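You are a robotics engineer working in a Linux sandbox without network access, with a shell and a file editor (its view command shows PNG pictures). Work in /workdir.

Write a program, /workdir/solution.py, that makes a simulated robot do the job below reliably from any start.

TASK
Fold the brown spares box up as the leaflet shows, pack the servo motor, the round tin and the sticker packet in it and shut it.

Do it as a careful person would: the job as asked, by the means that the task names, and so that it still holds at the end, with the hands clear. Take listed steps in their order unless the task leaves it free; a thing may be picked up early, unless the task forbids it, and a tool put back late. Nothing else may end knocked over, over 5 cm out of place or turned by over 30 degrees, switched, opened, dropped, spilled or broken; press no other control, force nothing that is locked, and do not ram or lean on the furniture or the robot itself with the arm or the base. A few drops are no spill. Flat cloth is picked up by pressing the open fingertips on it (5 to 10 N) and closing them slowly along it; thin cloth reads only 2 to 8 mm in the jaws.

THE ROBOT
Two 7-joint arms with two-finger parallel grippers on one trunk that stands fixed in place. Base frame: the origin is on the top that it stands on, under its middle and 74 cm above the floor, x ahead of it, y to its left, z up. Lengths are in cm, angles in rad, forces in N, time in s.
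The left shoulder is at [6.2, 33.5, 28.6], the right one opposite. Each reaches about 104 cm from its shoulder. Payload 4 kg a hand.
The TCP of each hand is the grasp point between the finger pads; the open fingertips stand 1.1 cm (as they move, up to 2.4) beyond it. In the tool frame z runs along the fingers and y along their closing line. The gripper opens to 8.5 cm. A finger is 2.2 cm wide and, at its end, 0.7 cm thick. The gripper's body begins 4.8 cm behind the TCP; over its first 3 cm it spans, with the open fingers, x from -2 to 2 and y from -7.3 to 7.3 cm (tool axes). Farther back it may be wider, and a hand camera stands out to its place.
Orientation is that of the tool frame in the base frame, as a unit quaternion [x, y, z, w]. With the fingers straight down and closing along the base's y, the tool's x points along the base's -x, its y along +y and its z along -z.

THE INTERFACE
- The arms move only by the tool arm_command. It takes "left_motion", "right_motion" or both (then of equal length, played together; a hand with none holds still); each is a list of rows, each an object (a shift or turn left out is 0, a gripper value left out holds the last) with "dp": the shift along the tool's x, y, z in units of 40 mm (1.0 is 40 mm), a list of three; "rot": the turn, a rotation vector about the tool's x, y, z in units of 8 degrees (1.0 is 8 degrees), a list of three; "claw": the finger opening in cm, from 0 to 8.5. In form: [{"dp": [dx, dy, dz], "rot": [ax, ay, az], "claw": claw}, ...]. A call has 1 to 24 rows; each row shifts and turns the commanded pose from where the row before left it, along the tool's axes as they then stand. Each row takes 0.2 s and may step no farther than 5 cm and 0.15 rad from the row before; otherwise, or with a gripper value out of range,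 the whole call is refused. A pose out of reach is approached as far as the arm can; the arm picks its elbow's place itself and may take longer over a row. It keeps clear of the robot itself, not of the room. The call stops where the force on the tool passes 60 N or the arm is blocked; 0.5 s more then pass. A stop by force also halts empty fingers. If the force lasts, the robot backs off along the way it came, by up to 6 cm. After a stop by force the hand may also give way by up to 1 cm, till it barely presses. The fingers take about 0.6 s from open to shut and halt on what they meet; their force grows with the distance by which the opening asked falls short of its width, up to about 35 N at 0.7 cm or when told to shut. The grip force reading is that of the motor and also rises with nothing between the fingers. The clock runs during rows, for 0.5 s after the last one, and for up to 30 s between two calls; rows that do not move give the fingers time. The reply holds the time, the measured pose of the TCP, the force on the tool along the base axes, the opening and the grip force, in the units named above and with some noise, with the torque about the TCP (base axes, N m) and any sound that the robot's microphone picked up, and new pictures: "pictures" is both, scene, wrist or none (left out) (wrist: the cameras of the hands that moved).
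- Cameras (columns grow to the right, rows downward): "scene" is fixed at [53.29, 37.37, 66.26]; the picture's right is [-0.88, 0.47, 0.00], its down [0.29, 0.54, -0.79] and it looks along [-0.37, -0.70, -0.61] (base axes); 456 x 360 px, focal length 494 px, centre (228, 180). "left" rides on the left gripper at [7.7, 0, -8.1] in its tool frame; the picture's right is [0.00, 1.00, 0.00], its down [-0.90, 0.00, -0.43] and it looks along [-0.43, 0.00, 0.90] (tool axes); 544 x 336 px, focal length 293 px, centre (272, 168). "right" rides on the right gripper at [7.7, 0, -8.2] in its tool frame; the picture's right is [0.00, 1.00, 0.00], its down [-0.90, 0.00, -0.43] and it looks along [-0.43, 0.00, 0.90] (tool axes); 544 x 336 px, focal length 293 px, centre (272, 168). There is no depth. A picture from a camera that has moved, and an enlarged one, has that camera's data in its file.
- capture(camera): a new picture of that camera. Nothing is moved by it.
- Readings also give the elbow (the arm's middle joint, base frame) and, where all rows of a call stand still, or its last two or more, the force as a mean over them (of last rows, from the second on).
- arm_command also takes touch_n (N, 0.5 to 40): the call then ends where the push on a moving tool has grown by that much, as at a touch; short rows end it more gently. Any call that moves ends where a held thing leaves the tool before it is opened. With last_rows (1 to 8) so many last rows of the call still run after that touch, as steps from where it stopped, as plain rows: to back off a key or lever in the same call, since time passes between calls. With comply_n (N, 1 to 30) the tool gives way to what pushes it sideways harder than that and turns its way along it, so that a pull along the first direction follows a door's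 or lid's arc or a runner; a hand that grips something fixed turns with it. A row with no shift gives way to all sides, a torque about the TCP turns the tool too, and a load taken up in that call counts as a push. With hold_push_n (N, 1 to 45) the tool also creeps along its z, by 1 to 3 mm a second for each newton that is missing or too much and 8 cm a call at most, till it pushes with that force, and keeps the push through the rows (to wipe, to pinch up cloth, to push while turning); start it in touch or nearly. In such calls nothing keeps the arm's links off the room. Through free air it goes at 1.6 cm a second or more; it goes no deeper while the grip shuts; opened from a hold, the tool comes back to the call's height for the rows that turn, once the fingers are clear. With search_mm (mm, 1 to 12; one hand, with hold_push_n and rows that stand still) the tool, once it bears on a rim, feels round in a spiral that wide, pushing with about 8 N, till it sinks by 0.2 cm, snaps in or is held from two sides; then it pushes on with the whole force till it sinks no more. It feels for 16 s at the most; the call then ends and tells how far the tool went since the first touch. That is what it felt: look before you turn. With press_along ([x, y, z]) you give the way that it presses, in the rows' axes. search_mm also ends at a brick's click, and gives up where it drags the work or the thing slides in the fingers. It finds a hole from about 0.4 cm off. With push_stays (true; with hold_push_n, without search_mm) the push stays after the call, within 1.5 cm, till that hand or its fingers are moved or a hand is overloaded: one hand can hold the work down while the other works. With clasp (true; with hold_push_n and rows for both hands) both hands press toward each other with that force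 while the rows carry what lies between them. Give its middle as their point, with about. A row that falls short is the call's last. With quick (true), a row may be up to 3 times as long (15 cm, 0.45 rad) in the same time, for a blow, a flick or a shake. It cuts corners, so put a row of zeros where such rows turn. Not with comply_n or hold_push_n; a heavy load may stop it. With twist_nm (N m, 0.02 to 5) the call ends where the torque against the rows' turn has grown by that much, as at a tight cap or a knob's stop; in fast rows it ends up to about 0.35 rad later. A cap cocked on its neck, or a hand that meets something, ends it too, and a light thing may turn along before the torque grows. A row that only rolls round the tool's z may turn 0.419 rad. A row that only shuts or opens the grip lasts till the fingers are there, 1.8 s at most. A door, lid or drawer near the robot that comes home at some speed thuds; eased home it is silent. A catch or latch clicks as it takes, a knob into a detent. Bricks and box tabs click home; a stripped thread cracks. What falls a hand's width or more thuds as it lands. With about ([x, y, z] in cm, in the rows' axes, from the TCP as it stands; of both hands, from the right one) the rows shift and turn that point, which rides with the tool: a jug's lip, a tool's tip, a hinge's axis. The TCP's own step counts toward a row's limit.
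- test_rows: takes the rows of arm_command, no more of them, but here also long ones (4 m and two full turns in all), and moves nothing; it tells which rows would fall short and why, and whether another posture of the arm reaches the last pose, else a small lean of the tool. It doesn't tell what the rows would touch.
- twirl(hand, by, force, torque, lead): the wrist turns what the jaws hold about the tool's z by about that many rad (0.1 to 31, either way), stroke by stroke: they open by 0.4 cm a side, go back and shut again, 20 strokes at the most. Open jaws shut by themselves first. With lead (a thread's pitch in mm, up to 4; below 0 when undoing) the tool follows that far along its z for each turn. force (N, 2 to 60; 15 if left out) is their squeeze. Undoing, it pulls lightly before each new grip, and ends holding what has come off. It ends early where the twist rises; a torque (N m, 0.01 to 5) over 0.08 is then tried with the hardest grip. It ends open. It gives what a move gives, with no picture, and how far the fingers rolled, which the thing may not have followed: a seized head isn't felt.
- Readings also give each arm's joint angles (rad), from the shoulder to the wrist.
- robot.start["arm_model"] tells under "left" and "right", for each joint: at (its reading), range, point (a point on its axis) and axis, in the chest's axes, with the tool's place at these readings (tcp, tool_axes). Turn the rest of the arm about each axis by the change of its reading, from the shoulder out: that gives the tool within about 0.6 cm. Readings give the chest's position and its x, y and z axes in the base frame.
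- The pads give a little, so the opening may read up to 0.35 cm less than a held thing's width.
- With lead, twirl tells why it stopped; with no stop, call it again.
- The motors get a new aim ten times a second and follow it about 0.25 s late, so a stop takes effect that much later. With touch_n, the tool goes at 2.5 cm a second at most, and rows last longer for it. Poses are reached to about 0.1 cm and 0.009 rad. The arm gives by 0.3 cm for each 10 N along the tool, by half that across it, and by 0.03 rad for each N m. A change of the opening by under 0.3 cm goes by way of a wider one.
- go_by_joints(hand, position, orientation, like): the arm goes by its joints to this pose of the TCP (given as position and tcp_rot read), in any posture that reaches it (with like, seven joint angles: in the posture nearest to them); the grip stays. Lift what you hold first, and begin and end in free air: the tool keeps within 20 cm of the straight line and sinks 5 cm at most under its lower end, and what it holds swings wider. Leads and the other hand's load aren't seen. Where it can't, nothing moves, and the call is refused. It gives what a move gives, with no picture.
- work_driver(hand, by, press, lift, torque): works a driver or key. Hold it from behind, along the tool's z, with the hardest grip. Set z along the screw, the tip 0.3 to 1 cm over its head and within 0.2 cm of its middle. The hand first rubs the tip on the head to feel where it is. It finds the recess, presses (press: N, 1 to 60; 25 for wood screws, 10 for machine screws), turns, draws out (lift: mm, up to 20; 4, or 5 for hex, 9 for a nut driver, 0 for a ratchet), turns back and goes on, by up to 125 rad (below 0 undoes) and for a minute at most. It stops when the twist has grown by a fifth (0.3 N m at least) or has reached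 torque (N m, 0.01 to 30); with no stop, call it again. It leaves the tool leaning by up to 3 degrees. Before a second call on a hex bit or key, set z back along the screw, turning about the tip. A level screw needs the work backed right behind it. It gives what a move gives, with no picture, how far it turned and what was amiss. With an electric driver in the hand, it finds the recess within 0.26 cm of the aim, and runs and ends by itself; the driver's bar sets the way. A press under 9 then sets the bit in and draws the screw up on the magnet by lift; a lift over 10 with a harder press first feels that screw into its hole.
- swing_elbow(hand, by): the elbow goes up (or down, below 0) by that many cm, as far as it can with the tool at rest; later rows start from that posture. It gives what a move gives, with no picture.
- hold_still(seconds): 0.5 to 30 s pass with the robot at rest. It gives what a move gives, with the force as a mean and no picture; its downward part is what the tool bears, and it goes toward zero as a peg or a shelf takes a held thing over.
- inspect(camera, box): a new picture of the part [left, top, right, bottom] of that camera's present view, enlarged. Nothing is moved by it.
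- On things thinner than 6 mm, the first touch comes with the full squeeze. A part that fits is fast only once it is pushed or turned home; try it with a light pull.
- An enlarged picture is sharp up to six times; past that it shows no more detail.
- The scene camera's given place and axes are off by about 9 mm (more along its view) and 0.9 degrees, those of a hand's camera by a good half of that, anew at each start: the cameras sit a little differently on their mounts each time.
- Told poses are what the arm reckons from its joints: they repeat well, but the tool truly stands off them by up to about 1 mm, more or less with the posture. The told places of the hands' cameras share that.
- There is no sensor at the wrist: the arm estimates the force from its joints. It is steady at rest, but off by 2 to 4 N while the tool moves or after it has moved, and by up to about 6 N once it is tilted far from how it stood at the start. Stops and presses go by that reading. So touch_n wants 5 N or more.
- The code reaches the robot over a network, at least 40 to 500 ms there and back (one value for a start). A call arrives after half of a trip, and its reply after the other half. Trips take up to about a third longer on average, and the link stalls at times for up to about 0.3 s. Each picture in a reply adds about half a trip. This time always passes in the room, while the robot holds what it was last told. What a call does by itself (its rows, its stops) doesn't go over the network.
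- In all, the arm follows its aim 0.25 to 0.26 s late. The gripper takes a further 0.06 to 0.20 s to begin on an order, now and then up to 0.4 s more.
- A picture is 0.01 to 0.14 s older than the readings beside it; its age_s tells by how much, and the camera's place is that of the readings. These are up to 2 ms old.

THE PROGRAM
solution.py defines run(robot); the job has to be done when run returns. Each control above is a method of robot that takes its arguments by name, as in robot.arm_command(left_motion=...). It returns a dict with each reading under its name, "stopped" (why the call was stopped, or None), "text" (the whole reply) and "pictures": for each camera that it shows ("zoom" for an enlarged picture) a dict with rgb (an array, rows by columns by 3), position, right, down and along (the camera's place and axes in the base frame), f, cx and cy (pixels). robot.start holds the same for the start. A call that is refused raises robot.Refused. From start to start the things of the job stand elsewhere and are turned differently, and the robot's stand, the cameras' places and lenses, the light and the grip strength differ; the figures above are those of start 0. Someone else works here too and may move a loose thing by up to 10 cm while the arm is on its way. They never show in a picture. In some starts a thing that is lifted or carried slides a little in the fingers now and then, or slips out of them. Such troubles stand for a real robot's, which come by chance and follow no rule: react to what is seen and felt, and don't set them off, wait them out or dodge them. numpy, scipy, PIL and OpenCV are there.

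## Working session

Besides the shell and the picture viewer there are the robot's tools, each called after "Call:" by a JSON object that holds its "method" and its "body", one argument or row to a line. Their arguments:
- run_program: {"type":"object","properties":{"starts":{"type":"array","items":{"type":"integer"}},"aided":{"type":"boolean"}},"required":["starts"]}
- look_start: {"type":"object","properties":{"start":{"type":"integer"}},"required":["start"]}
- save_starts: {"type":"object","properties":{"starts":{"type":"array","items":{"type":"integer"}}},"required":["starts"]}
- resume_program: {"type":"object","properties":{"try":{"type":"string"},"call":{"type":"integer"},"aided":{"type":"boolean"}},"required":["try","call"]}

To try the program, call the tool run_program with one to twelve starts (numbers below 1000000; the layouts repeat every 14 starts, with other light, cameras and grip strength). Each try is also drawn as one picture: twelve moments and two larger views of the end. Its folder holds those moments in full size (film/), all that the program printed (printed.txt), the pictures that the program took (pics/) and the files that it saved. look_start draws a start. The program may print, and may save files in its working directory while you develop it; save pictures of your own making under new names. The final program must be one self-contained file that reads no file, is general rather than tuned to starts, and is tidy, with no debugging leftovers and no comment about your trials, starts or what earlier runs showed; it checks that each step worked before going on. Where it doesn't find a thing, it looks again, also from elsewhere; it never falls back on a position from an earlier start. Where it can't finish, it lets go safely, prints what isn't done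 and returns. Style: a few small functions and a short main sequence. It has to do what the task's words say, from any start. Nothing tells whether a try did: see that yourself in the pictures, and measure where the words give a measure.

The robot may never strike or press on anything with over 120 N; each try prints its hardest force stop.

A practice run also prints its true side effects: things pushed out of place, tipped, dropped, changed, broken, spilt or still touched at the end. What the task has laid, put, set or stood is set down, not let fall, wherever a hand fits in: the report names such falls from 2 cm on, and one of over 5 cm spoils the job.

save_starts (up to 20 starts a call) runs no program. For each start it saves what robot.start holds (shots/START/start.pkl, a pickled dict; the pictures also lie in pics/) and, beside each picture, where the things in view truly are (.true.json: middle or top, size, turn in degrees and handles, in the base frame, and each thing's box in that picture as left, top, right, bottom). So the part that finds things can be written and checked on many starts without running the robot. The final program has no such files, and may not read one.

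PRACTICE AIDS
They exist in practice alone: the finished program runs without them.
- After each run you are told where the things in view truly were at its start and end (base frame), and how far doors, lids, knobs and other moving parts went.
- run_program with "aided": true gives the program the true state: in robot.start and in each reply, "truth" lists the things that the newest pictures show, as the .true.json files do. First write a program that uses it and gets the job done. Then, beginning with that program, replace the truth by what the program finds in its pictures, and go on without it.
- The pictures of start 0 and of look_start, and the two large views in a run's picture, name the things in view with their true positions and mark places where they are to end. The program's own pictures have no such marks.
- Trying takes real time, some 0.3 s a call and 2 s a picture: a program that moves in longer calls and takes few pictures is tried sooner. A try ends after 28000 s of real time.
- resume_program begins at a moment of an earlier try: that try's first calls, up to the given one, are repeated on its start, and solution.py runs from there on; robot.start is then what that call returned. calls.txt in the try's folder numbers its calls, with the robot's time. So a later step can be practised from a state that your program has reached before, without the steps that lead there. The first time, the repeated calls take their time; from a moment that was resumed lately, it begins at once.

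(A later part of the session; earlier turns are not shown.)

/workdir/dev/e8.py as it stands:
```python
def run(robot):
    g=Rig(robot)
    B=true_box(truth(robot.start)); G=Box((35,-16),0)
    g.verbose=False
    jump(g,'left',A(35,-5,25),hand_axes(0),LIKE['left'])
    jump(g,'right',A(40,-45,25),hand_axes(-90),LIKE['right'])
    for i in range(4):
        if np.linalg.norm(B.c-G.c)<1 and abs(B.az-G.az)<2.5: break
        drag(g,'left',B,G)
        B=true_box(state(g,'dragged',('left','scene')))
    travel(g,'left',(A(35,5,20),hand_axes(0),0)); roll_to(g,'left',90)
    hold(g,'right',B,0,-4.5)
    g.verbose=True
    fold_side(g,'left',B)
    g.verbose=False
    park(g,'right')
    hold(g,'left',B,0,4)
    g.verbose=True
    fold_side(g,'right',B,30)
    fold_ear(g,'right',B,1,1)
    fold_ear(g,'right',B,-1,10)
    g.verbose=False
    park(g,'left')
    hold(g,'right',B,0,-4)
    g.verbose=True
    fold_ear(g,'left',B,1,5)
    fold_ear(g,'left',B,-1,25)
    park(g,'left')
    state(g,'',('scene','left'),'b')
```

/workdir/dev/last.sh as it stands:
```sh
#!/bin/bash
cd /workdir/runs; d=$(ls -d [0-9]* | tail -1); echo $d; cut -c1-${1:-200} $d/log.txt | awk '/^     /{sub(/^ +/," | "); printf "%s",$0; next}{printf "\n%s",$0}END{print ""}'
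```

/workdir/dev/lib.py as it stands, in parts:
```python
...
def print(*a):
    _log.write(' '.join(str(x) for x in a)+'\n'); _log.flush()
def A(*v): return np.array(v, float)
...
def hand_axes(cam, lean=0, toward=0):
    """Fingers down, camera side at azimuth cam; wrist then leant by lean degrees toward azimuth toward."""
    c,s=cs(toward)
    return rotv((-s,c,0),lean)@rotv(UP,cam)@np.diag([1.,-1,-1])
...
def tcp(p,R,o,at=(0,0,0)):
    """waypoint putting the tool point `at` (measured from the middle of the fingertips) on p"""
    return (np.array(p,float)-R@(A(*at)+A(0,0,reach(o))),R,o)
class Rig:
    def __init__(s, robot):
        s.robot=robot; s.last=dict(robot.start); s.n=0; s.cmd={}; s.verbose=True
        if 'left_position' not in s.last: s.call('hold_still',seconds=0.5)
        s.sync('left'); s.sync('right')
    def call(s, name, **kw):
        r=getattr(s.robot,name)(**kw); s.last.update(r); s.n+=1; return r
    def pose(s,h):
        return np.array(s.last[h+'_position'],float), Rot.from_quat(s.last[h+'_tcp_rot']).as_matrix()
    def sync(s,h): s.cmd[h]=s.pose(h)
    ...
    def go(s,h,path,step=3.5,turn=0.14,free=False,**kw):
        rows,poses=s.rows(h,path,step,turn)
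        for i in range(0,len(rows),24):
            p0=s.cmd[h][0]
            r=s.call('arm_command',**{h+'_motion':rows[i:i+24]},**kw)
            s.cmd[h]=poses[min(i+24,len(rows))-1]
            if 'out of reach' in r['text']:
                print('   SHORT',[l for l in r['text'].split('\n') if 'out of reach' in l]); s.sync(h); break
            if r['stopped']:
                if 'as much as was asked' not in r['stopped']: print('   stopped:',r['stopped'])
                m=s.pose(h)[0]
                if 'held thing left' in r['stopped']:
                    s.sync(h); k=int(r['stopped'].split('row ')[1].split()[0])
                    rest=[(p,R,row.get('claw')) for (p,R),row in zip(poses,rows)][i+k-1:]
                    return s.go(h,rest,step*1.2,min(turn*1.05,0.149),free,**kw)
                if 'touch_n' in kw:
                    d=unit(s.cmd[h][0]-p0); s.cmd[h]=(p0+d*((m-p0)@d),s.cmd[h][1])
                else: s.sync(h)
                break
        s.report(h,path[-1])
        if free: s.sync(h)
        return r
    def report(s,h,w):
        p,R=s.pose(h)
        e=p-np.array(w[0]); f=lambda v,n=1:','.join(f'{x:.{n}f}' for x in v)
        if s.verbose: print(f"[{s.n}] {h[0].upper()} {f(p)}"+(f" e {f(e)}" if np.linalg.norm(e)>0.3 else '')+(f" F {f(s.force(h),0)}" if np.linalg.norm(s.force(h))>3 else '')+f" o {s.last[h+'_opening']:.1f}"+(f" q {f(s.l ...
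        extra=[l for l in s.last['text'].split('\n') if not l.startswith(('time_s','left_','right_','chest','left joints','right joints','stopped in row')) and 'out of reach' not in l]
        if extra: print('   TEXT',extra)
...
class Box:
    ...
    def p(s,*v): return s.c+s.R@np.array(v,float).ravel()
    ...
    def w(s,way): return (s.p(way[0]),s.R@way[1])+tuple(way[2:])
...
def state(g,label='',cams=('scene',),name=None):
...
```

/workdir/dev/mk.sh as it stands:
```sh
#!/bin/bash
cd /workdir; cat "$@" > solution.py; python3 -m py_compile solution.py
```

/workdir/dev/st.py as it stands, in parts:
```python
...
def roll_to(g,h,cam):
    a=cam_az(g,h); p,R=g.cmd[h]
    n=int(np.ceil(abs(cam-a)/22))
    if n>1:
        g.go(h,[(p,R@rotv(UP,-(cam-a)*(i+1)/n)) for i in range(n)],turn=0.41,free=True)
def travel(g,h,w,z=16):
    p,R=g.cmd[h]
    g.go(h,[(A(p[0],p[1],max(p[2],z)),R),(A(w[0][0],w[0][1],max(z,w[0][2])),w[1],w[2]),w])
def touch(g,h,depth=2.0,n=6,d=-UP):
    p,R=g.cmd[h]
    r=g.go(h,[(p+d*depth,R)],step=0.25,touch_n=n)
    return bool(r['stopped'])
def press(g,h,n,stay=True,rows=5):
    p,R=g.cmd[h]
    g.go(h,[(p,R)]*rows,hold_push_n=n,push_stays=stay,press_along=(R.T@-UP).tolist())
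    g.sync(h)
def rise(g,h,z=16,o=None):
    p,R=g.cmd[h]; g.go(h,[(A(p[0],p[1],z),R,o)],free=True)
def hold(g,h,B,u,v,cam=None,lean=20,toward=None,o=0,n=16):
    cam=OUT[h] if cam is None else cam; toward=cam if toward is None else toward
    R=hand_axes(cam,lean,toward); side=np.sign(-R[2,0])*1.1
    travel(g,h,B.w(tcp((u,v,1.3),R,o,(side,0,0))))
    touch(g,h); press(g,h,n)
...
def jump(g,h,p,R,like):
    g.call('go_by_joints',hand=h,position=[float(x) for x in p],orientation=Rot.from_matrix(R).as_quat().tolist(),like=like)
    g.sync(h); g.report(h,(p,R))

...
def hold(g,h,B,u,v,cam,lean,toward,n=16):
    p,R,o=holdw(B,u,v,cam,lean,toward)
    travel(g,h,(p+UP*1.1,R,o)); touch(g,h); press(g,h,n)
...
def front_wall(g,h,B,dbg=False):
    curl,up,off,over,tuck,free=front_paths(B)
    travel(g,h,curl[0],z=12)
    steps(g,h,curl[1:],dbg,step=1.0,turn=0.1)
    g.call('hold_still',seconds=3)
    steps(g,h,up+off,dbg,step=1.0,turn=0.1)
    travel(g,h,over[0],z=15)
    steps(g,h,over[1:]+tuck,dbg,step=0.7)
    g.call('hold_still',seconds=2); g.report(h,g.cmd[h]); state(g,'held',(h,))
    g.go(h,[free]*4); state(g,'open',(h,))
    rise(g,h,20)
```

```bash
cd /workdir; dev/last.sh
```

```text
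016_start1

[6] R 52.5,-26.7,3.1 o 4.5
[7] R 52.1,-22.9,1.0 o 4.5 | S+=77 S-=78 FE+=97 FE-=94 BE+=94 BE-=92 x=35.4 y=-16.3 z=0.1 yaw=91
[9] R 51.6,-22.9,3.4 F 3,-2,-2 o 3.5 | FW=10 WT=2 IW=2
[11] R 50.7,-23.2,5.1 F 3,-2,-4 o 3.0 | FW=22 WT=5 IW=4
   SHORT ['right hand out of reach, approached as far as the arm can: row 3 (row 3: joint 2, 7 at its end (1 is at the shoulder); short by 0.2 cm and 0.07 rad)']
[13] R 50.4,-23.4,5.8 e 0.3,0.1,-0.9 F 3,-1,-2 o 2.0
   TEXT ['the right upper arm leant on something, up to 19 N', 'stops so far: 1'] | FW=24 BW=2 z=0.3 tilt=2
   SHORT ['right hand out of reach, approached as far as the arm can: row 1 (row 1: joint 2, 7 at its end (1 is at the shoulder); short by 0.1 cm and 0.087 rad)']
[15] R 50.8,-24.7,6.3 e 1.0,-1.1,-0.2 o 0.7
   TEXT ['the right upper arm leant on something, up to 59 N', 'hardest press of base, trunk or arm so far: 55 N', 'stops so far: 2'] | FW=22 BW=3 x=35.2 z=0.5 tilt=3
   SHORT ['right hand out of reach, approached as far as the arm can: row 1 (row 1: joint 2, 7 at its end (1 is at the shoulder); short by 0.1 cm and 0.07 rad)']
[17] R 51.0,-25.6,6.6 e 2.0,-2.1,-0.0 o 0.8
   TEXT ['the right upper arm leant on something, up to 60 N', 'hardest press of base, trunk or arm so far: 55 N', 'stops so far: 3'] | FW=17 BW=6 x=35.5 y=-16.6 z=0.9 yaw=89 tilt=6
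   SHORT ['right hand out of reach, approached as far as the arm can: row 1 (row 1: joint 2, 7 at its end (1 is at the shoulder); short by 0.2 cm and 0.07 rad)']
[19] R 51.1,-26.4,7.1 e 3.2,-2.8,0.4 o 0.8
   TEXT ['the right upper arm leant on something, up to 36 N', 'hardest press of base, trunk or arm so far: 55 N', 'stops so far: 4'] | x=35.8 y=-16.9 z=1.0 yaw=88 tilt=7
   SHORT ['right hand out of reach, approached as far as the arm can: row 1 (row 1: joint 2, 7 at its end (1 is at the shoulder); short by 0.2 cm and 0.052 rad)']
[21] R 51.2,-27.3,7.6 e 4.4,-3.7,1.1 o 0.8
   TEXT ['the right upper arm leant on something, up to 60 N', 'hardest press of base, trunk or arm so far: 55 N', 'stops so far: 5'] | BW=7 x=36.3 y=-17.5 z=1.2 yaw=86 tilt=8
   SHORT ['right hand out of reach, approached as far as the arm can: row 1 (row 1: joint 2, 7 at its end (1 is at the shoulder); short by 0.3 cm and 0.052 rad)']
[23] R 51.2,-27.8,7.8 e 5.6,-4.1,1.9 o 0.8
   TEXT ['the right upper arm leant on something, up to 38 N', 'hardest press of base, trunk or arm so far: 55 N', 'stops so far: 6'] | IW=5 x=36.5 y=-17.7 z=1.3 yaw=85
   SHORT ['right hand out of reach, approached as far as the arm can: row 1 (row 1: joint 2, 7 at its end (1 is at the shoulder); short by 0.2 cm and 0.052 rad)']
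[26] R 51.4,-28.7,8.4 e 5.9,-5.1,0.9 o 0.8
   TEXT ['the right upper arm leant on something, up to 54 N', 'hardest press of base, trunk or arm so far: 55 N', 'stops so far: 7'] | BE+=85 LID=1 x=37.1 y=-18.3 z=1.5 yaw=83 tilt=9
   SHORT ['right hand out of reach, approached as far as the arm can: row 1 (row 1: joint 2, 7 at its end (1 is at the shoulder); short by 0.4 cm and 0.07 rad)']
[28] R 51.5,-30.1,9.1 e 7.6,-6.4,0.5 o 0.8
   TEXT ['the right upper arm leant on something, up to 92 N', 'hardest press of base, trunk or arm so far: 89 N', 'stops so far: 8'] | BE+=71 WT=6 LID=2 x=37.7 y=-19.3 z=1.8 yaw=82 tilt=10
   SHORT ['right hand out of reach, approached as far as the arm can: row 1 (row 1: joint 2, 7 at its end (1 is at the shoulder); short by 0.5 cm and 0.07 rad)']
[30] R 51.6,-30.9,9.5 e 9.6,-7.2,0.4 F 3,0,-1 o 0.8
   TEXT ['the right upper arm leant on something, up to 44 N', 'hardest press of base, trunk or arm so far: 89 N', 'stops so far: 9'] | S+=76 BE+=63 IW=6 x=38.0 y=-19.9 z=2.0 yaw=81 tilt=11
   SHORT ['right hand out of reach, approached as far as the arm can: row 1 (row 1: joint 2, 7 at its end (1 is at the shoulder); short by 0.6 cm and 0.07 rad)']
[32] R 51.6,-31.8,9.9 e 7.1,-8.1,1.0 o 2.5
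   TEXT ['the right upper arm leant on something, up to 46 N', 'hardest press of base, trunk or arm so far: 89 N', 'stops so far: 10'] | BE+=61 FW=14 WT=3 IW=2 LID=5 y=-20.1 yaw=80
   SHORT ['right hand out of reach, approached as far as the arm can: row 1 (row 1: joint 2, 6, 7 at its end (1 is at the shoulder); short by 0.7 cm and 0.07 rad)']
[34] R 51.7,-32.5,10.2 e 4.9,-9.0,2.1 F 3,0,-2 o 3.5
   TEXT ['the right upper arm leant on something, up to 35 N', 'hardest press of base, trunk or arm so far: 89 N', 'stops so far: 11'] | BE+=56 FW=7 WT=1 IW=1 BW=0 LID=-0 x=37.7 y=-19.7 z=0.1 yaw=82 tilt=0
   SHORT ['right hand out of reach, approached as far as the arm can: row 1 (row 1: joint 2, 6, 7 at its end (1 is at the shoulder); short by 0.5 cm and 0.07 rad)']
[36] R 51.8,-33.1,10.6 e 5.0,-4.9,-2.1 o 3.5
   TEXT ['the right upper arm leant on something, up to 36 N', 'hardest press of base, trunk or arm so far: 89 N', 'stops so far: 12'] | W+=1
   SHORT ['right hand out of reach, approached as far as the arm can: row 4 (row 4: joint 6, 7 at its end (1 is at the shoulder); short by 1.6 cm and 0.105 rad)']
[38] R 52.0,-30.6,15.0 e -1.6,-11.8,5.8 F 2,-1,-2 o 6.5
   TEXT ['hardest press of base, trunk or arm so far: 89 N', 'stops so far: 12']
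   SHORT ['right hand out of reach, approached as far as the arm can: row 1 (row 1: joint 6, 7 at its end (1 is at the shoulder); short by 0.4 cm and 0.035 rad)']
[39] R 52.0,-30.3,14.9 e 0.8,-11.6,5.3 F 2,-1,-2 o 6.5
   TEXT ['hardest press of base, trunk or arm so far: 89 N', 'stops so far: 12'] | 
   SHORT ['right hand out of reach, approached as far as the arm can: row 11 (row 11: joint 6, 7 at its end (1 is at the shoulder); short by 0.3 cm and 0.017 rad)']
[41] R 50.2,-25.9,14.4 e 1.5,-7.1,4.1 F 2,-1,-2 o 6.5
   TEXT ['hardest press of base, trunk or arm so far: 89 N', 'stops so far: 12'] | 
   SHORT ['right hand out of reach, approached as far as the arm can: row 1 (row 1: joint 6, 7 at its end (1 is at the shoulder); short by 0.4 cm and 0.035 rad)']
[43] R 50.0,-25.7,14.4 e 3.0,-6.9,4.1 o 6.5
   TEXT ['hardest press of base, trunk or arm so far: 89 N', 'stops so far: 12'] | 
   SHORT ['right hand out of reach, approached as far as the arm can: row 10 (row 10: joint 6, 7 at its end (1 is at the shoulder); short by 0.6 cm and 0.052 rad)']
[45] R 47.6,-22.4,13.4 e 1.9,-3.5,3.4 o 6.5
   TEXT ['hardest press of base, trunk or arm so far: 89 N', 'stops so far: 12'] | 
   SHORT ['right hand out of reach, approached as far as the arm can: row 1 (row 1: joint 6, 7 at its end (1 is at the shoulder); short by 0.4 cm and 0.035 rad)']
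[47] R 47.4,-22.2,13.3 e 3.2,-3.4,3.8 F 4,-0,-1 o 6.5
   TEXT ['hardest press of base, trunk or arm so far: 89 N', 'stops so far: 12'] | 
   SHORT ['right hand out of reach, approached as far as the arm can: row 4 (row 4: joint 6, 7 at its end (1 is at the shoulder); short by 0.6 cm and 0.035 rad)']
[49] R 46.2,-21.4,12.6 e 3.0,-2.5,3.8 o 6.5
   TEXT ['hardest press of base, trunk or arm so far: 89 N', 'stops so far: 12'] | 
   SHORT ['right hand out of reach, approached as far as the arm can: row 2 (row 2: joint 6, 7 at its end (1 is at the shoulder); short by 0.6 cm and 0.035 rad)']
[51] R 45.6,-21.0,12.3 e 3.1,-2.1,4.2 o 6.5
   TEXT ['hardest press of base, trunk or arm so far: 89 N', 'stops so far: 12'] | 
   SHORT ['right hand out of reach, approached as far as the arm can: row 1 (row 1: joint 6, 7 at its end (1 is at the shoulder); short by 0.3 cm and 0.017 rad)']
[53] R 45.4,-20.8,12.1 e 3.1,-2.0,4.9 F 3,0,-2 o 6.5
   TEXT ['hardest press of base, trunk or arm so far: 89 N', 'stops so far: 12'] | 
   SHORT ['right hand out of reach, approached as far as the arm can: row 2 (row 2: joint 6, 7 at its end (1 is at the shoulder); short by 0.6 cm and 0.035 rad)']
[55] R 44.9,-20.5,11.6 e 2.8,-1.6,5.4 F 4,-0,-1 o 6.5
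   TEXT ['hardest press of base, trunk or arm so far: 89 N', 'stops so far: 12'] | 
   SHORT ['right hand out of reach, approached as far as the arm can: row 1 (row 1: joint 6, 7 at its end (1 is at the shoulder); short by 0.3 cm and 0.017 rad)']
[57] R 44.7,-20.4,11.4 e 2.2,-1.5,6.3 o 6.5
   TEXT ['hardest press of base, trunk or arm so far: 89 N', 'stops so far: 12'] | 
   SHORT ['right hand out of reach, approached as far as the arm can: row 1 (row 1: joint 6, 7 at its end (1 is at the shoulder); short by 0.4 cm and 0.017 rad)']
[59] R 44.4,-20.3,11.1 e 2.6,-1.3,5.8 o 5.0
   TEXT ['hardest press of base, trunk or arm so far: 89 N', 'stops so far: 12'] | 
   SHORT ['right hand out of reach, approached as far as the arm can: row 2 (row 2: joint 6, 7 at its end (1 is at the shoulder); short by 0.7 cm and 0.035 rad)']
[61] R 43.9,-20.0,10.7 e 2.7,-0.9,5.3 F 4,0,1 o 3.6
   TEXT ['hardest press of base, trunk or arm so far: 89 N', 'stops so far: 12'] | 
   SHORT ['right hand out of reach, approached as far as the arm can: row 1 (row 1: joint 6, 7 at its end (1 is at the shoulder); short by 0.3 cm and 0.017 rad)']
[63] R 43.6,-20.0,10.4 e 2.2,-0.9,5.7 F 4,-0,0 o 3.0
   TEXT ['hardest press of base, trunk or arm so far: 89 N', 'stops so far: 12'] | 
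   SHORT ['right hand out of reach, approached as far as the arm can: row 1 (row 1: joint 6, 7 at its end (1 is at the shoulder); short by 0.4 cm and 0.017 rad)']
[65] R 43.5,-19.8,10.2 e 1.5,-0.7,5.9 o 2.0
   TEXT ['hardest press of base, trunk or arm so far: 89 N', 'stops so far: 12'] | 
   SHORT ['right hand out of reach, approached as far as the arm can: row 1 (row 1: joint 6, 7 at its end (1 is at the shoulder); short by 0.5 cm and 0.017 rad)']
[67] R 43.3,-19.8,10.0 e 1.0,-0.6,5.7 F 4,0,-0 o 1.3
   TEXT ['hardest press of base, trunk or arm so far: 89 N', 'stops so far: 12'] | 
   SHORT ['right hand out of reach, approached as far as the arm can: row 1 (row 1: joint 6, 7 at its end (1 is at the shoulder); short by 0.5 cm and 0.017 rad)']
[69] R 43.2,-19.8,9.9 e 0.6,-0.6,5.6 F 4,-0,0 o 0.0
   TEXT ['hardest press of base, trunk or arm so far: 89 N', 'stops so far: 12'] | 
[71] R 43.2,-19.8,9.9 F 3,-0,-0 o 0.0
   TEXT ['hardest press of base, trunk or arm so far: 89 N', 'stops so far: 12'] | held S+=75 S-=78 FE+=96 FE-=94 BE+=57 BE-=91 FW=7 x=37.7 y=-19.7 z=0.1 yaw=82
   SHORT ['right hand out of reach, approached as far as the arm can: row 1 (row 1: joint 6, 7 at its end (1 is at the shoulder); short by 2.8 cm and 0.105 rad)']
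[73] R 43.2,-19.7,9.7 e 0.6,-0.7,5.6 o 4.0
   TEXT ['hardest press of base, trunk or arm so far: 89 N', 'stops so far: 12'] | open S+=75 S-=78 FE+=96 FE-=94 BE+=57 BE-=91 FW=7 x=37.7 y=-19.7 z=0.1 yaw=82
[75] R 43.1,-19.6,20.0 F 2,1,-2 o 4.0
   TEXT ['hardest press of base, trunk or arm so far: 89 N', 'stops so far: 12'] | end S+=75 S-=78 FE+=96 FE-=94 BE+=57 BE-=91 FW=7 W+=1 x=37.7 y=-19.7 z=0.1 yaw=82
```

```bash
cd /workdir; python3 - <<'E'
s=open('dev/lib.py').read()
s=s.replace("s.sync(h); break\n            if r['stopped']:","s.sync(h); s.verbose=2; s.report(h,path[-1]); raise Short()\n            if r['stopped']:")
s=s.replace("class Rig:","class Short(Exception): pass\nclass Rig:")
s=s.replace("'right joints','stopped in row'))","'right joints','stopped in row','stops so far','hardest press'))")
s+='''
def run(robot):
    try: main(robot)
    except Short: print('ABORT')
'''
open('dev/lib.py','w').write(s)
s=open('dev/st.py').read()
s=s.replace("    travel(g,h,curl[0],z=12)\n","    jump(g,h,curl[0][0]+A(0,0,14),curl[0][1],[-0.4,0.8,0,1.6,-0.9,1.3,-2.1]); g.go(h,curl[:1])\n")
s=s.replace("    travel(g,h,over[0],z=15)\n","    rise(g,h,18); jump(g,h,over[0][0]+A(0,0,9),over[0][1],[0,0.5,0,1.8,-0.6,0.8,-1.1]); g.go(h,over[:1])\n")
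open('dev/st.py','w').write(s)
E
cat > dev/e9.py <<'E'
def main(robot):
    g=Rig(robot); B=Box((35.35,-16.2),0.7); g.verbose=False
    travel(g,'right',(A(50,-30,22),hand_axes(-50),0))
    hold(g,'left',B,-4.5,0.5,-180,14,150)
    g.verbose=2
    front_wall(g,'right',B,True)
    state(g,'end',('scene','right'),'b')
E
dev/mk.sh dev/lib.py dev/st.py dev/e9.py
```

```text
(no output)
```

Call:
{"method": "resume_program", "body": {
  "try": "013_start1",
  "call": 116,
  "aided": true
}}

```text
start 1: the program ran to its end; ended at 337 s after 80 calls; force stops 0; side effects: spares is still touched; picture: runs/017_start1/film.png
truly, at the start (base frame, cm): brown spares box middle [25.2, -27.7, 0.1], turned 110.0 degrees; servo motor middle [40.3, -48.0, 1.0], turned -19.0 degrees; brown spares box inside top [25.1, -27.7, 0.2], turned 110.0 degrees; round tin middle [30.9, -51.2, 1.0], turned -116.0 degrees; sticker packet middle [19.1, -51.6, 0.9], turned -176.0 degrees; brown spares box right front ear middle [31.1, -14.2, 0.1], turned to -0.0 degrees (shut 90.0, open 0.0); brown spares box inner wall middle [40.1, -22.3, 0.1], turned to -0.0 degrees (shut 90.0, open 0.0); brown spares box wall top middle [37.5, -23.3, 0.1], turned to -0.0 degrees (shut 90.0, open 0.0); brown spares box front wall middle [34.7, -24.3, 0.1], turned to -0.0 degrees (shut 90.0, open 0.0); brown spares box right side middle [21.6, -17.6, 0.1], turned to -0.0 degrees (shut 90.0, open 0.0); red t-shirt middle [22.5, 19.8, 2.6], its own corners (two of the hem, then the upper outer ends) [[28.0, 22.1, 0.6], [25.4, 17.4, 0.2], [21.6, 23.1, 0.1], [22.6, 5.2, 0.7]], the middle of its top edge [18.5, 16.0, 0.2], 20% lying open; brown spares box left front ear middle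 [38.4, -34.3, 0.1], turned to -0.0 degrees (shut 90.0, open 0.0); brown spares box left side middle [28.9, -37.8, 0.1], turned to -0.0 degrees (shut 90.0, open 0.0); brown spares box right back ear middle [12.1, -21.0, 0.1], turned to 0.0 degrees (shut 90.0, open 0.0); brown spares box left back ear middle [19.4, -41.2, 0.1], turned to 0.0 degrees (shut 90.0, open 0.0); brown spares box back wall middle [15.7, -31.1, 0.1], turned to -0.0 degrees (shut 90.0, open 0.0)
truly, at the end (base frame, cm): brown spares box middle [35.4, -16.4, 0.1], turned 91.0 degrees; servo motor middle [40.3, -48.0, 1.0], turned -19.0 degrees; brown spares box inside top [35.3, -16.4, 0.2], turned 91.0 degrees; round tin middle [30.9, -51.2, 1.0], turned -116.0 degrees; sticker packet middle [19.1, -51.6, 0.9], turned -176.0 degrees; brown spares box right back ear middle [28.3, -10.8, 3.1], turned to 93.9 degrees (shut 90.0, open 0.0); brown spares box left back ear middle [28.4, -22.1, 3.1], turned to 91.7 degrees (shut 90.0, open 0.0); brown spares box back wall middle [25.3, -16.5, 0.1], turned to 0.2 degrees (shut 90.0, open 0.0); brown spares box right side middle [35.3, -7.9, 2.7], turned to 82.2 degrees (shut 90.0, open 0.0); brown spares box left side middle [35.5, -24.8, 2.7], turned to 82.5 degrees (shut 90.0, open 0.0); brown spares box inner wall middle [44.0, -16.3, 5.9], turned to 73.9 degrees (shut 90.0, open 0.0); brown spares box front wall middle [44.6, -16.3, 2.2], turned to 50.9 degrees (shut 90.0, open 0.0); brown spares box wall top middle [46.3, -16.3, 4.5], turned to 28.2 degrees (shut 90.0, open 0.0); brown spares box lid middle [15.6, -16.6, 0.1], turned to -0.1 degrees (shut 90.0, open 0.0); brown spares box right lid wing middle [15.1, -6.8, 0.1], turned to 0.1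 degrees (shut 90.0, open 0.0); brown spares box left lid wing middle [15.3, -26.5, 0.1], turned to 0.1 degrees (shut 90.0, open 0.0)
truly, parts that move: brown spares box right front ear turns from 90 (shut) to 0 (open) degrees: -0 at the start, -0 to 96.8 on the way, 96.7 at the end; brown spares box inner wall turns from 90 (shut) to 0 (open) degrees: -0 at the start, -0 to 126.7 on the way, 73.9 at the end; brown spares box wall top turns from 90 (shut) to 0 (open) degrees: -0 at the start, -0 to 54.3 on the way, 28.2 at the end; brown spares box front wall turns from 90 (shut) to 0 (open) degrees: -0 at the start, -0 to 92.9 on the way, 50.9 at the end; brown spares box right side turns from 90 (shut) to 0 (open) degrees: -0 at the start, -0 to 88 on the way, 82.2 at the end; brown spares box left front ear turns from 90 (shut) to 0 (open) degrees: -0 at the start, -0 to 105.4 on the way, 88.5 at the end; brown spares box left side turns from 90 (shut) to 0 (open) degrees: -0 at the start, -0 to 88 on the way, 82.5 at the end; brown spares box right back ear turns from 90 (shut) to 0 (open) degrees: 0 at the start, 0 to 94 on the way, 93.9 at the end
```

```bash
cd /workdir; dev/last.sh
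```

```text
017_start1

[5] R 52.5,-26.6,17.1 o 0.0 q -0.3,0.8,0.0,1.5,-0.8,1.4,-2.3
[6] R 52.5,-26.5,3.2 o 4.5 q -0.3,1.1,0.0,1.5,-0.9,1.3,-2.1
[7] R 52.1,-22.8,1.0 o 4.5 q -0.3,1.1,-0.0,1.6,-0.9,1.2,-2.1 | S+=77 S-=78 FE+=97 FE-=94 BE+=94 BE-=92 x=35.4 y=-16.3 z=0.1 yaw=91
[9] R 51.6,-22.8,3.4 F 3,-1,-4 o 3.5 q -0.4,1.1,-0.1,1.7,-1.0,1.1,-1.7 | FW=10 WT=3 IW=2
[11] R 50.6,-23.1,5.1 F 3,-1,-3 o 3.0 q -0.4,1.1,-0.1,1.7,-0.9,1.2,-1.6 | FW=22 WT=5 IW=4
[13] R 50.1,-23.5,6.7 F 3,-0,-2 o 2.0 q -0.4,1.1,-0.1,1.5,-0.7,1.3,-1.5 | FW=33 IW=5
[15] R 49.9,-23.5,6.5 o 0.6 q -0.3,1.1,-0.2,1.4,-0.6,1.4,-1.3 | FW=36 WT=7 IW=7
[17] R 49.0,-23.5,6.7 F 3,2,-1 o 0.7 q -0.4,1.0,-0.2,1.6,-0.6,1.1,-1.1 | FW=34 WT=15 IW=17
[19] R 47.9,-23.6,6.7 F 3,0,-0 o 0.6 q -0.6,0.9,-0.4,1.9,-0.7,0.8,-0.7 | WT=22 IW=28
[21] R 46.9,-23.5,6.5 F 4,-0,-1 o 0.6 q -0.8,0.9,-0.6,2.1,-0.9,0.4,-0.2 | FW=36 WT=24 IW=42
[23] R 45.8,-23.6,6.2 F 6,-1,4 o 0.6 q -1.1,1.3,-1.1,2.3,-0.9,-0.1,0.2 | FW=38 IW=58
[26] R 45.6,-23.6,7.4 o 0.6 q -1.0,1.0,-0.8,2.2,-1.0,0.2,0.0 | FW=42 WT=20 IW=50
[28] R 44.0,-23.6,8.7 F 5,0,-2 o 0.6 q -1.0,1.0,-0.9,2.3,-1.0,0.2,0.0 | FW=57 WT=16 IW=42
[30] R 42.1,-23.6,9.1 F 4,-0,-2 o 0.6 q -1.2,1.1,-1.1,2.4,-1.0,0.0,0.2 | FW=72 WT=15 IW=40
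[32] R 44.6,-23.6,8.9 o 2.5 q -0.8,0.8,-0.6,2.2,-0.9,0.5,-0.3 | FW=50 WT=14 IW=38
[34] R 46.8,-23.5,8.1 o 3.5 q -0.5,0.8,-0.4,1.9,-0.7,0.8,-0.7 | FW=36 WT=12 IW=33
[36] R 46.8,-28.1,12.7 o 3.5 q -0.6,0.7,-0.3,1.8,-0.6,1.0,-0.8 | FW=33 IW=31
[38] R 46.9,-28.1,18.0 o 3.5 q -0.6,0.6,-0.3,1.8,-0.6,1.1,-0.8
[39] R 53.7,-18.8,18.2 o 3.5 q 0.0,0.6,0.0,1.6,-0.5,1.0,-1.3
[40] R 53.7,-18.7,9.2 o 6.5 q 0.0,0.7,-0.0,1.7,-0.6,0.8,-1.1
[41] R 51.2,-18.7,9.6 F 3,1,-1 o 6.5 q 0.0,0.7,-0.0,1.8,-0.6,0.8,-1.1 | WT=19 IW=49
[43] R 48.7,-18.7,10.2 F 4,1,-0 o 6.5 q 0.0,0.6,-0.0,1.9,-0.6,0.7,-1.1 | FW=54 WT=17 IW=46
[45] R 47.1,-18.8,10.3 o 6.5 q 0.0,0.6,-0.0,1.9,-0.7,0.7,-1.1 | FW=64
[47] R 45.6,-18.8,10.0 F 3,0,-1 o 6.5 q -0.0,0.6,-0.1,2.0,-0.7,0.7,-1.0 | FW=72 WT=20 IW=50
[49] R 44.2,-18.8,9.5 F 3,-0,0 o 6.5 q -0.0,0.6,-0.1,2.0,-0.7,0.7,-1.0 | FW=81 IW=52
[51] R 43.2,-18.8,8.8 F 3,-0,2 o 6.5 q -0.0,0.6,-0.1,2.1,-0.7,0.6,-1.0 | FE-=99 FW=89 WT=21 IW=55
[53] R 42.5,-18.8,8.3 F 2,2,7 o 6.6 q -0.0,0.6,-0.1,2.1,-0.7,0.6,-1.0 | S+=80 S-=80 FE-=105 FW=93 IW=58
[55] R 41.8,-18.6,7.7 e -0.4,0.3,0.5 F -4,3,15 o 6.8 q -0.0,0.6,-0.1,2.1,-0.7,0.6,-1.0 | WT=16 IW=68
[57] R 41.9,-18.5,6.4 e -0.3,0.4,0.2 F -1,4,8 o 6.9 q -0.1,0.6,-0.1,2.1,-0.8,0.5,-0.9 | S+=84 S-=84 FE-=94 FW=83 WT=18 IW=84
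[59] R 42.4,-18.9,5.0 o 6.7 q -0.1,0.6,-0.1,2.1,-0.8,0.5,-0.9 | S+=86 S-=86 FE-=90 FW=89 WT=21 IW=111
[61] R 41.7,-18.9,5.2 o 5.1 q -0.1,0.6,-0.1,2.1,-0.8,0.5,-0.9 | WT=20 IW=110
[63] R 41.2,-19.1,5.3 o 3.6 q -0.1,0.6,-0.2,2.2,-0.8,0.5,-0.9 | IW=113
   stopped: stopped in row 2 (right hand): the held thing left the tool; the commanded pose is now the measured one
[66] R 41.5,-19.1,4.8 o 3.0 q -0.1,0.6,-0.2,2.2,-0.8,0.5,-0.8 | WT=24 IW=119
[68] R 42.0,-19.2,4.3 o 2.2 q -0.1,0.7,-0.2,2.1,-0.8,0.5,-0.8 | S+=87 S-=87 WT=36 IW=121
[70] R 42.4,-19.2,4.3 o 1.2 q -0.1,0.7,-0.2,2.1,-0.8,0.5,-0.8 | FW=90 WT=43 IW=126
[72] R 42.7,-19.2,4.2 o 0.6 q -0.1,0.7,-0.1,2.1,-0.8,0.5,-0.8 | WT=53
[74] R 42.7,-19.2,4.2 F 2,-2,1 o 0.6 q -0.1,0.7,-0.1,2.1,-0.8,0.5,-0.8 | held S+=88 S-=88 FE-=90 BE+=94 BE-=92 FW=90 WT=54 IW=125 x=35.4 y=-16.4 z=0.1 yaw=91
[76] R 42.6,-19.1,4.1 o 4.0 q -0.1,0.7,-0.2,2.1,-0.8,0.5,-0.8 | open S+=88 S-=88 FE-=90 BE+=94 BE-=92 FW=89 WT=41 IW=113 x=35.4 y=-16.4 z=0.1 yaw=91
[78] R 42.6,-19.1,20.0 o 4.0 q 0.0,0.3,0.0,2.0,-0.6,0.9,-1.2 | end S+=82 S-=82 FE-=88 BE+=94 BE-=92 FW=51 WT=28 IW=74 x=35.4 y=-16.4 z=0.1 yaw=91
```

```bash
cd /workdir; sed -n '187,190p' runs/017_start1/calls.txt; cat > dev/e9.py <<'E'
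def main(robot):
    g=Rig(robot); B=Box((35.35,-16.3),0.7); g.verbose=1
    state(g,'go',('right',))
    g.go('right',[(*g.cmd['right'],0.9)]*3); state(g,'',('right',))
    h='left'
    rise(g,h,16); travel(g,h,(B.p(2,8,16),hand_axes(-180),0)); roll_to(g,h,90)
    travel(g,h,B.w(tcp((7.15,4.5,7.2),hand_axes(90,22,90),0,(1.1,0,0))),12)
    touch(g,h,3,5); state(g,'',('right',))
    for n in (8,15,25,35):
        press(g,h,n,False,8); state(g,'',('right',))
    rise(g,h,14); state(g,'up',('right',))
    g.go('right',[(*g.cmd['right'],4)]*4); rise(g,'right',14)
    state(g,'end',('scene','right'),'b')
E
dev/mk.sh dev/lib.py dev/st.py dev/e9.py
```

```text
187 328.8 s capture
188 330.2 s arm_command
189 330.3 s capture
190 333.0 s hold_still
```

Call:
{"method": "resume_program", "body": {
  "try": "017_start1",
  "call": 188,
  "aided": true
}}

```text
start 1: the program ran to its end; ended at 359 s after 23 calls; force stops 0; side effects: none; picture: runs/018_start1/film.png
truly, at the start (base frame, cm): brown spares box middle [25.2, -27.7, 0.1], turned 110.0 degrees; servo motor middle [40.3, -48.0, 1.0], turned -19.0 degrees; brown spares box inside top [25.1, -27.7, 0.2], turned 110.0 degrees; round tin middle [30.9, -51.2, 1.0], turned -116.0 degrees; sticker packet middle [19.1, -51.6, 0.9], turned -176.0 degrees; brown spares box right front ear middle [31.1, -14.2, 0.1], turned to -0.0 degrees (shut 90.0, open 0.0); brown spares box inner wall middle [40.1, -22.3, 0.1], turned to -0.0 degrees (shut 90.0, open 0.0); brown spares box wall top middle [37.5, -23.3, 0.1], turned to -0.0 degrees (shut 90.0, open 0.0); brown spares box front wall middle [34.7, -24.3, 0.1], turned to -0.0 degrees (shut 90.0, open 0.0); brown spares box right side middle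 [21.6, -17.6, 0.1], turned to -0.0 degrees (shut 90.0, open 0.0); red t-shirt middle [22.5, 19.8, 2.6], its own corners (two of the hem, then the upper outer ends) [[28.0, 22.1, 0.6], [25.4, 17.4, 0.2], [21.6, 23.1, 0.1], [22.6, 5.2, 0.7]], the middle of its top edge [18.5, 16.0, 0.2], 20% lying open; brown spares box left front ear middle [38.4, -34.3, 0.1], turned to -0.0 degrees (shut 90.0, open 0.0); brown spares box left side middle [28.9, -37.8, 0.1], turned to -0.0 degrees (shut 90.0, open 0.0); brown spares box right back ear middle [12.1, -21.0, 0.1], turned to 0.0 degrees (shut 90.0, open 0.0); brown spares box left back ear middle [19.4, -41.2, 0.1], turned to 0.0 degrees (shut 90.0, open 0.0); brown spares box back wall middle [15.7, -31.1, 0.1], turned to -0.0 degrees (shut 90.0, open 0.0)
truly, at the end (base frame, cm): brown spares box middle [35.9, -16.5, 0.1], turned 91.0 degrees; servo motor middle [40.3, -48.0, 1.0], turned -19.0 degrees; brown spares box inside top [35.8, -16.5, 0.2], turned 91.0 degrees; round tin middle [30.9, -51.2, 1.0], turned -116.0 degrees; sticker packet middle [19.1, -51.6, 0.9], turned -176.0 degrees; brown spares box inner wall middle [44.2, -16.4, 5.6], turned to 70.8 degrees (shut 90.0, open 0.0); brown spares box wall top middle [46.7, -16.4, 4.5], turned to 38.9 degrees (shut 90.0, open 0.0); brown spares box front wall middle [45.0, -16.4, 2.2], turned to 51.0 degrees (shut 90.0, open 0.0); brown spares box left front ear middle [43.2, -21.9, 3.1], turned to 87.9 degrees (shut 90.0, open 0.0); brown spares box right side middle [35.8, -8.0, 2.7], turned to 82.3 degrees (shut 90.0, open 0.0); brown spares box left side middle [35.9, -24.9, 2.7], turned to 82.5 degrees (shut 90.0, open 0.0); brown spares box right back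 ear middle [28.8, -10.9, 3.1], turned to 93.5 degrees (shut 90.0, open 0.0); brown spares box left back ear middle [28.8, -22.2, 3.1], turned to 91.2 degrees (shut 90.0, open 0.0); brown spares box back wall middle [25.8, -16.6, 0.1], turned to 0.0 degrees (shut 90.0, open 0.0); brown spares box lid middle [16.0, -16.7, 0.1], turned to -0.0 degrees (shut 90.0, open 0.0); brown spares box right lid wing middle [15.5, -6.8, 0.1], turned to 0.1 degrees (shut 90.0, open 0.0)
truly, parts that move: brown spares box right front ear turns from 90 (shut) to 0 (open) degrees: -0 at the start, -0 to 107.6 on the way, 90 at the end; brown spares box inner wall turns from 90 (shut) to 0 (open) degrees: -0 at the start, -0 to 126.7 on the way, 70.8 at the end; brown spares box wall top turns from 90 (shut) to 0 (open) degrees: -0 at the start, -0 to 74.5 on the way, 38.9 at the end; brown spares box front wall turns from 90 (shut) to 0 (open) degrees: -0 at the start, -0 to 92.9 on the way, 51 at the end; brown spares box right side turns from 90 (shut) to 0 (open) degrees: -0 at the start, -0 to 88.7 on the way, 82.3 at the end; brown spares box left front ear turns from 90 (shut) to 0 (open) degrees: -0 at the start, -0 to 105.4 on the way, 87.9 at the end; brown spares box left side turns from 90 (shut) to 0 (open) degrees: -0 at the start, -0 to 88.7 on the way, 82.5 at the end; brown spares box right back ear turns from 90 (shut) to 0 (open) degrees: 0 at the start, 0 to 94 on the way, 93.5 at the end
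```

```bash
cd /workdir; dev/last.sh
```

```text
018_start1
 | go S+=88 S-=88 FE-=90 BE+=94 BE-=92 FW=90 WT=53 IW=127 x=35.4 y=-16.4 z=0.1 yaw=91
[2] R 42.6,-19.1,4.2 o 0.9 | WT=49
[4] L 31.4,-16.1,15.1 e -0.0,0.1,-0.9 o 0.0
[5] L 37.3,-8.2,16.0 o 0.0
[6] L 37.4,-8.3,15.9 o 0.0
[7] L 42.4,-11.8,9.9 o 0.0
[8] L 42.4,-11.9,8.4 e -0.1,-0.0,1.6 o 0.0 | WT=51 IW=125
[10] L 42.4,-11.9,8.3 F -3,1,9 o 0.0 | BW=-1 z=0.2 tilt=1
[12] L 42.5,-11.9,8.3 F -4,3,14 o 0.0 | WT=52 IW=124 z=0.3 yaw=90
[14] L 42.5,-11.9,8.2 F -7,6,26 o 0.0 | FW=90 WT=74 IW=103 tilt=2
[16] L 42.6,-11.9,8.2 F -8,7,34 o 0.0 | z=0.4
[18] L 42.4,-11.9,11.9 e -0.2,-0.1,-2.1 o 0.0 | up S+=88 S-=88 FE-=90 BE+=94 BE-=92 FW=90 WT=69 IW=108 BW=-0 x=35.4 y=-16.4 z=0.1 yaw=90 tilt=0
[20] R 42.6,-19.2,4.3 o 4.0
[21] R 42.5,-19.1,14.0 o 4.0 | end S+=82 S-=82 FE-=88 BE+=94 BE-=91 FW=51 WT=39 IW=71 x=35.9 y=-16.5 z=0.1 yaw=91
```

```bash
cd /workdir; cat > dev/e9.py <<'E'
def main(robot):
    g=Rig(robot); B=Box((35.35,-16.3),0.7); g.verbose=0
    state(g,'go',('right',))
    h='left'
    rise(g,h,16); travel(g,h,(B.p(2,8,16),hand_axes(-180),0)); roll_to(g,h,90)
    travel(g,h,B.w(tcp((7.15,4.5,7.2),hand_axes(90,22,90),0,(1.1,0,0))),12)
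    g.verbose=1
    touch(g,h,3,5); state(g,'',('right',))
    for n in (15,25,35):
        press(g,h,n,n==35,8); state(g,'',('right',))
    for o in (0.9,0.6,1.5,0):
        g.go('right',[(*g.cmd['right'],o)]*4); state(g,'',('right',))
    g.go('right',[(*g.cmd['right'],4)]*4); state(g,'open',('right',))
    rise(g,h,14); state(g,'up',('right',))
    rise(g,'right',14)
    state(g,'end',('scene','right'),'b')
E
dev/mk.sh dev/lib.py dev/st.py dev/e9.py
```

```text
(no output)
```

Call:
{"method": "resume_program", "body": {
  "try": "017_start1",
  "call": 188,
  "aided": true
}}

```text
start 1: the program ran to its end; ended at 362 s after 28 calls; force stops 0; side effects: none; picture: runs/019_start1/film.png
truly, at the start (base frame, cm): brown spares box middle [25.2, -27.7, 0.1], turned 110.0 degrees; servo motor middle [40.3, -48.0, 1.0], turned -19.0 degrees; brown spares box inside top [25.1, -27.7, 0.2], turned 110.0 degrees; round tin middle [30.9, -51.2, 1.0], turned -116.0 degrees; sticker packet middle [19.1, -51.6, 0.9], turned -176.0 degrees; brown spares box right front ear middle [31.1, -14.2, 0.1], turned to -0.0 degrees (shut 90.0, open 0.0); brown spares box inner wall middle [40.1, -22.3, 0.1], turned to -0.0 degrees (shut 90.0, open 0.0); brown spares box wall top middle [37.5, -23.3, 0.1], turned to -0.0 degrees (shut 90.0, open 0.0); brown spares box front wall middle [34.7, -24.3, 0.1], turned to -0.0 degrees (shut 90.0, open 0.0); brown spares box right side middle [21.6, -17.6, 0.1], turned to -0.0 degrees (shut 90.0, open 0.0); red t-shirt middle [22.5, 19.8, 2.6], its own corners (two of the hem, then the upper outer ends) [[28.0, 22.1, 0.6], [25.4, 17.4, 0.2], [21.6, 23.1, 0.1], [22.6, 5.2, 0.7]], the middle of its top edge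 [18.5, 16.0, 0.2], 20% lying open; brown spares box left front ear middle [38.4, -34.3, 0.1], turned to -0.0 degrees (shut 90.0, open 0.0); brown spares box left side middle [28.9, -37.8, 0.1], turned to -0.0 degrees (shut 90.0, open 0.0); brown spares box right back ear middle [12.1, -21.0, 0.1], turned to 0.0 degrees (shut 90.0, open 0.0); brown spares box left back ear middle [19.4, -41.2, 0.1], turned to 0.0 degrees (shut 90.0, open 0.0); brown spares box back wall middle [15.7, -31.1, 0.1], turned to -0.0 degrees (shut 90.0, open 0.0)
truly, at the end (base frame, cm): brown spares box middle [35.8, -16.4, 0.1], turned 90.0 degrees; servo motor middle [40.3, -48.0, 1.0], turned -19.0 degrees; brown spares box inside top [35.7, -16.4, 0.2], turned 90.0 degrees; round tin middle [30.9, -51.2, 1.0], turned -116.0 degrees; sticker packet middle [19.1, -51.6, 0.9], turned -176.0 degrees; brown spares box wall top middle [43.0, -16.4, 5.4], turned to 89.6 degrees (shut 90.0, open 0.0); brown spares box inner wall middle [42.7, -16.4, 2.8], turned to 89.6 degrees (shut 90.0, open 0.0); brown spares box front wall middle [43.3, -16.4, 2.8], turned to 89.5 degrees (shut 90.0, open 0.0); brown spares box right side middle [35.8, -8.3, 2.8], turned to 89.3 degrees (shut 90.0, open 0.0); brown spares box left side middle [35.8, -24.6, 2.8], turned to 89.3 degrees (shut 90.0, open 0.0); brown spares box right back ear middle [28.7, -11.1, 2.8], turned to 93.8 degrees (shut 90.0, open 0.0); brown spares box left back ear middle [28.6, -21.7, 2.8], turned to 91.5 degrees (shut 90.0, open 0.0); brown spares box back wall middle [25.7, -16.4, 0.1], turned to 0.0 degrees (shut 90.0, open 0.0); brown spares box lid middle [15.9, -16.4, 0.1], turned to -0.0 degrees (shut 90.0, open 0.0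); brown spares box right lid wing middle [15.5, -6.6, 0.1], turned to 0.1 degrees (shut 90.0, open 0.0); brown spares box lid flap middle [6.6, -16.4, 0.1], turned to 0.5 degrees (shut 90.0, open 0.0)
truly, parts that move: brown spares box right front ear turns from 90 (shut) to 0 (open) degrees: -0 at the start, -0 to -0 on the way, -0 at the end; brown spares box inner wall turns from 90 (shut) to 0 (open) degrees: -0 at the start, -0 to 126.7 on the way, 89.6 at the end; brown spares box wall top turns from 90 (shut) to 0 (open) degrees: -0 at the start, -0 to 90.9 on the way, 89.6 at the end; brown spares box front wall turns from 90 (shut) to 0 (open) degrees: -0 at the start, -0 to 90.5 on the way, 89.5 at the end; brown spares box right side turns from 90 (shut) to 0 (open) degrees: -0 at the start, -0 to 89.3 on the way, 89.3 at the end; brown spares box left front ear turns from 90 (shut) to 0 (open) degrees: -0 at the start, -0 to 90 on the way, 89.6 at the end; brown spares box left side turns from 90 (shut) to 0 (open) degrees: -0 at the start, -0 to 89.3 on the way, 89.3 at the end; brown spares box right back ear turns from 90 (shut) to 0 (open) degrees: 0 at the start, 0 to 93.9 on the way, 93.8 at the end
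```

```bash
cd /workdir; dev/last.sh
```

```text
019_start1
 | go S+=88 S-=88 FE-=90 BE+=94 BE-=92 FW=90 WT=53 IW=127 x=35.4 y=-16.4 z=0.1 yaw=91
[6] L 42.4,-11.8,8.3 e -0.0,0.0,1.5 o 0.0 | WT=54 IW=125 z=0.2
[8] L 42.5,-11.9,8.3 F -4,2,16 o 0.0 | BW=-1 tilt=1
[10] L 42.6,-11.8,8.3 F -7,5,25 o 0.0 | WT=56 IW=124 z=0.3 yaw=90
[12] L 42.7,-11.9,8.2 F -9,7,35 o 0.0 | WT=58 IW=121 tilt=2
[14] R 42.8,-19.1,4.3 F 5,-0,-2 o 0.9 | FW=90 WT=74 IW=104 BW=-3 LID=-2 z=0.5 tilt=3
[16] R 42.7,-19.2,4.3 F 4,-1,-2 o 0.7 | WT=79 IW=102 BW=-2 LID=-1 z=0.3 tilt=1
[18] R 42.7,-19.1,4.3 F 4,-0,-2 o 1.5
   TEXT ['heard: click, click'] | S+=89 S-=89 WT=90 IW=90 BW=-3 LID=-2 z=0.8 tilt=6
[20] R 42.7,-19.2,4.3 F 6,-0,-2 o 0.7 | BW=-1 LID=-0 z=0.2 tilt=1
[22] R 42.6,-19.1,4.2 o 4.0 | open S+=89 S-=89 FE-=90 BE+=94 BE-=92 FW=90 WT=91 IW=90 BW=-4 LID=-2 x=35.5 y=-16.5 z=1.2 yaw=90 tilt=9
[24] L 42.5,-11.8,11.5 e -0.2,0.1,-2.5 o 0.0 | up S+=89 S-=89 FE-=90 BE+=94 BE-=92 FW=90 WT=90 IW=90 BW=0 LID=-0 x=35.8 y=-16.4 z=0.1 yaw=90 tilt=0
[26] R 42.6,-19.1,14.1 F 3,-1,-1 o 4.0 | end S+=89 S-=89 FE-=90 BE+=94 BE-=92 FW=90 WT=90 IW=90 x=35.8 y=-16.4 z=0.1 yaw=90
```

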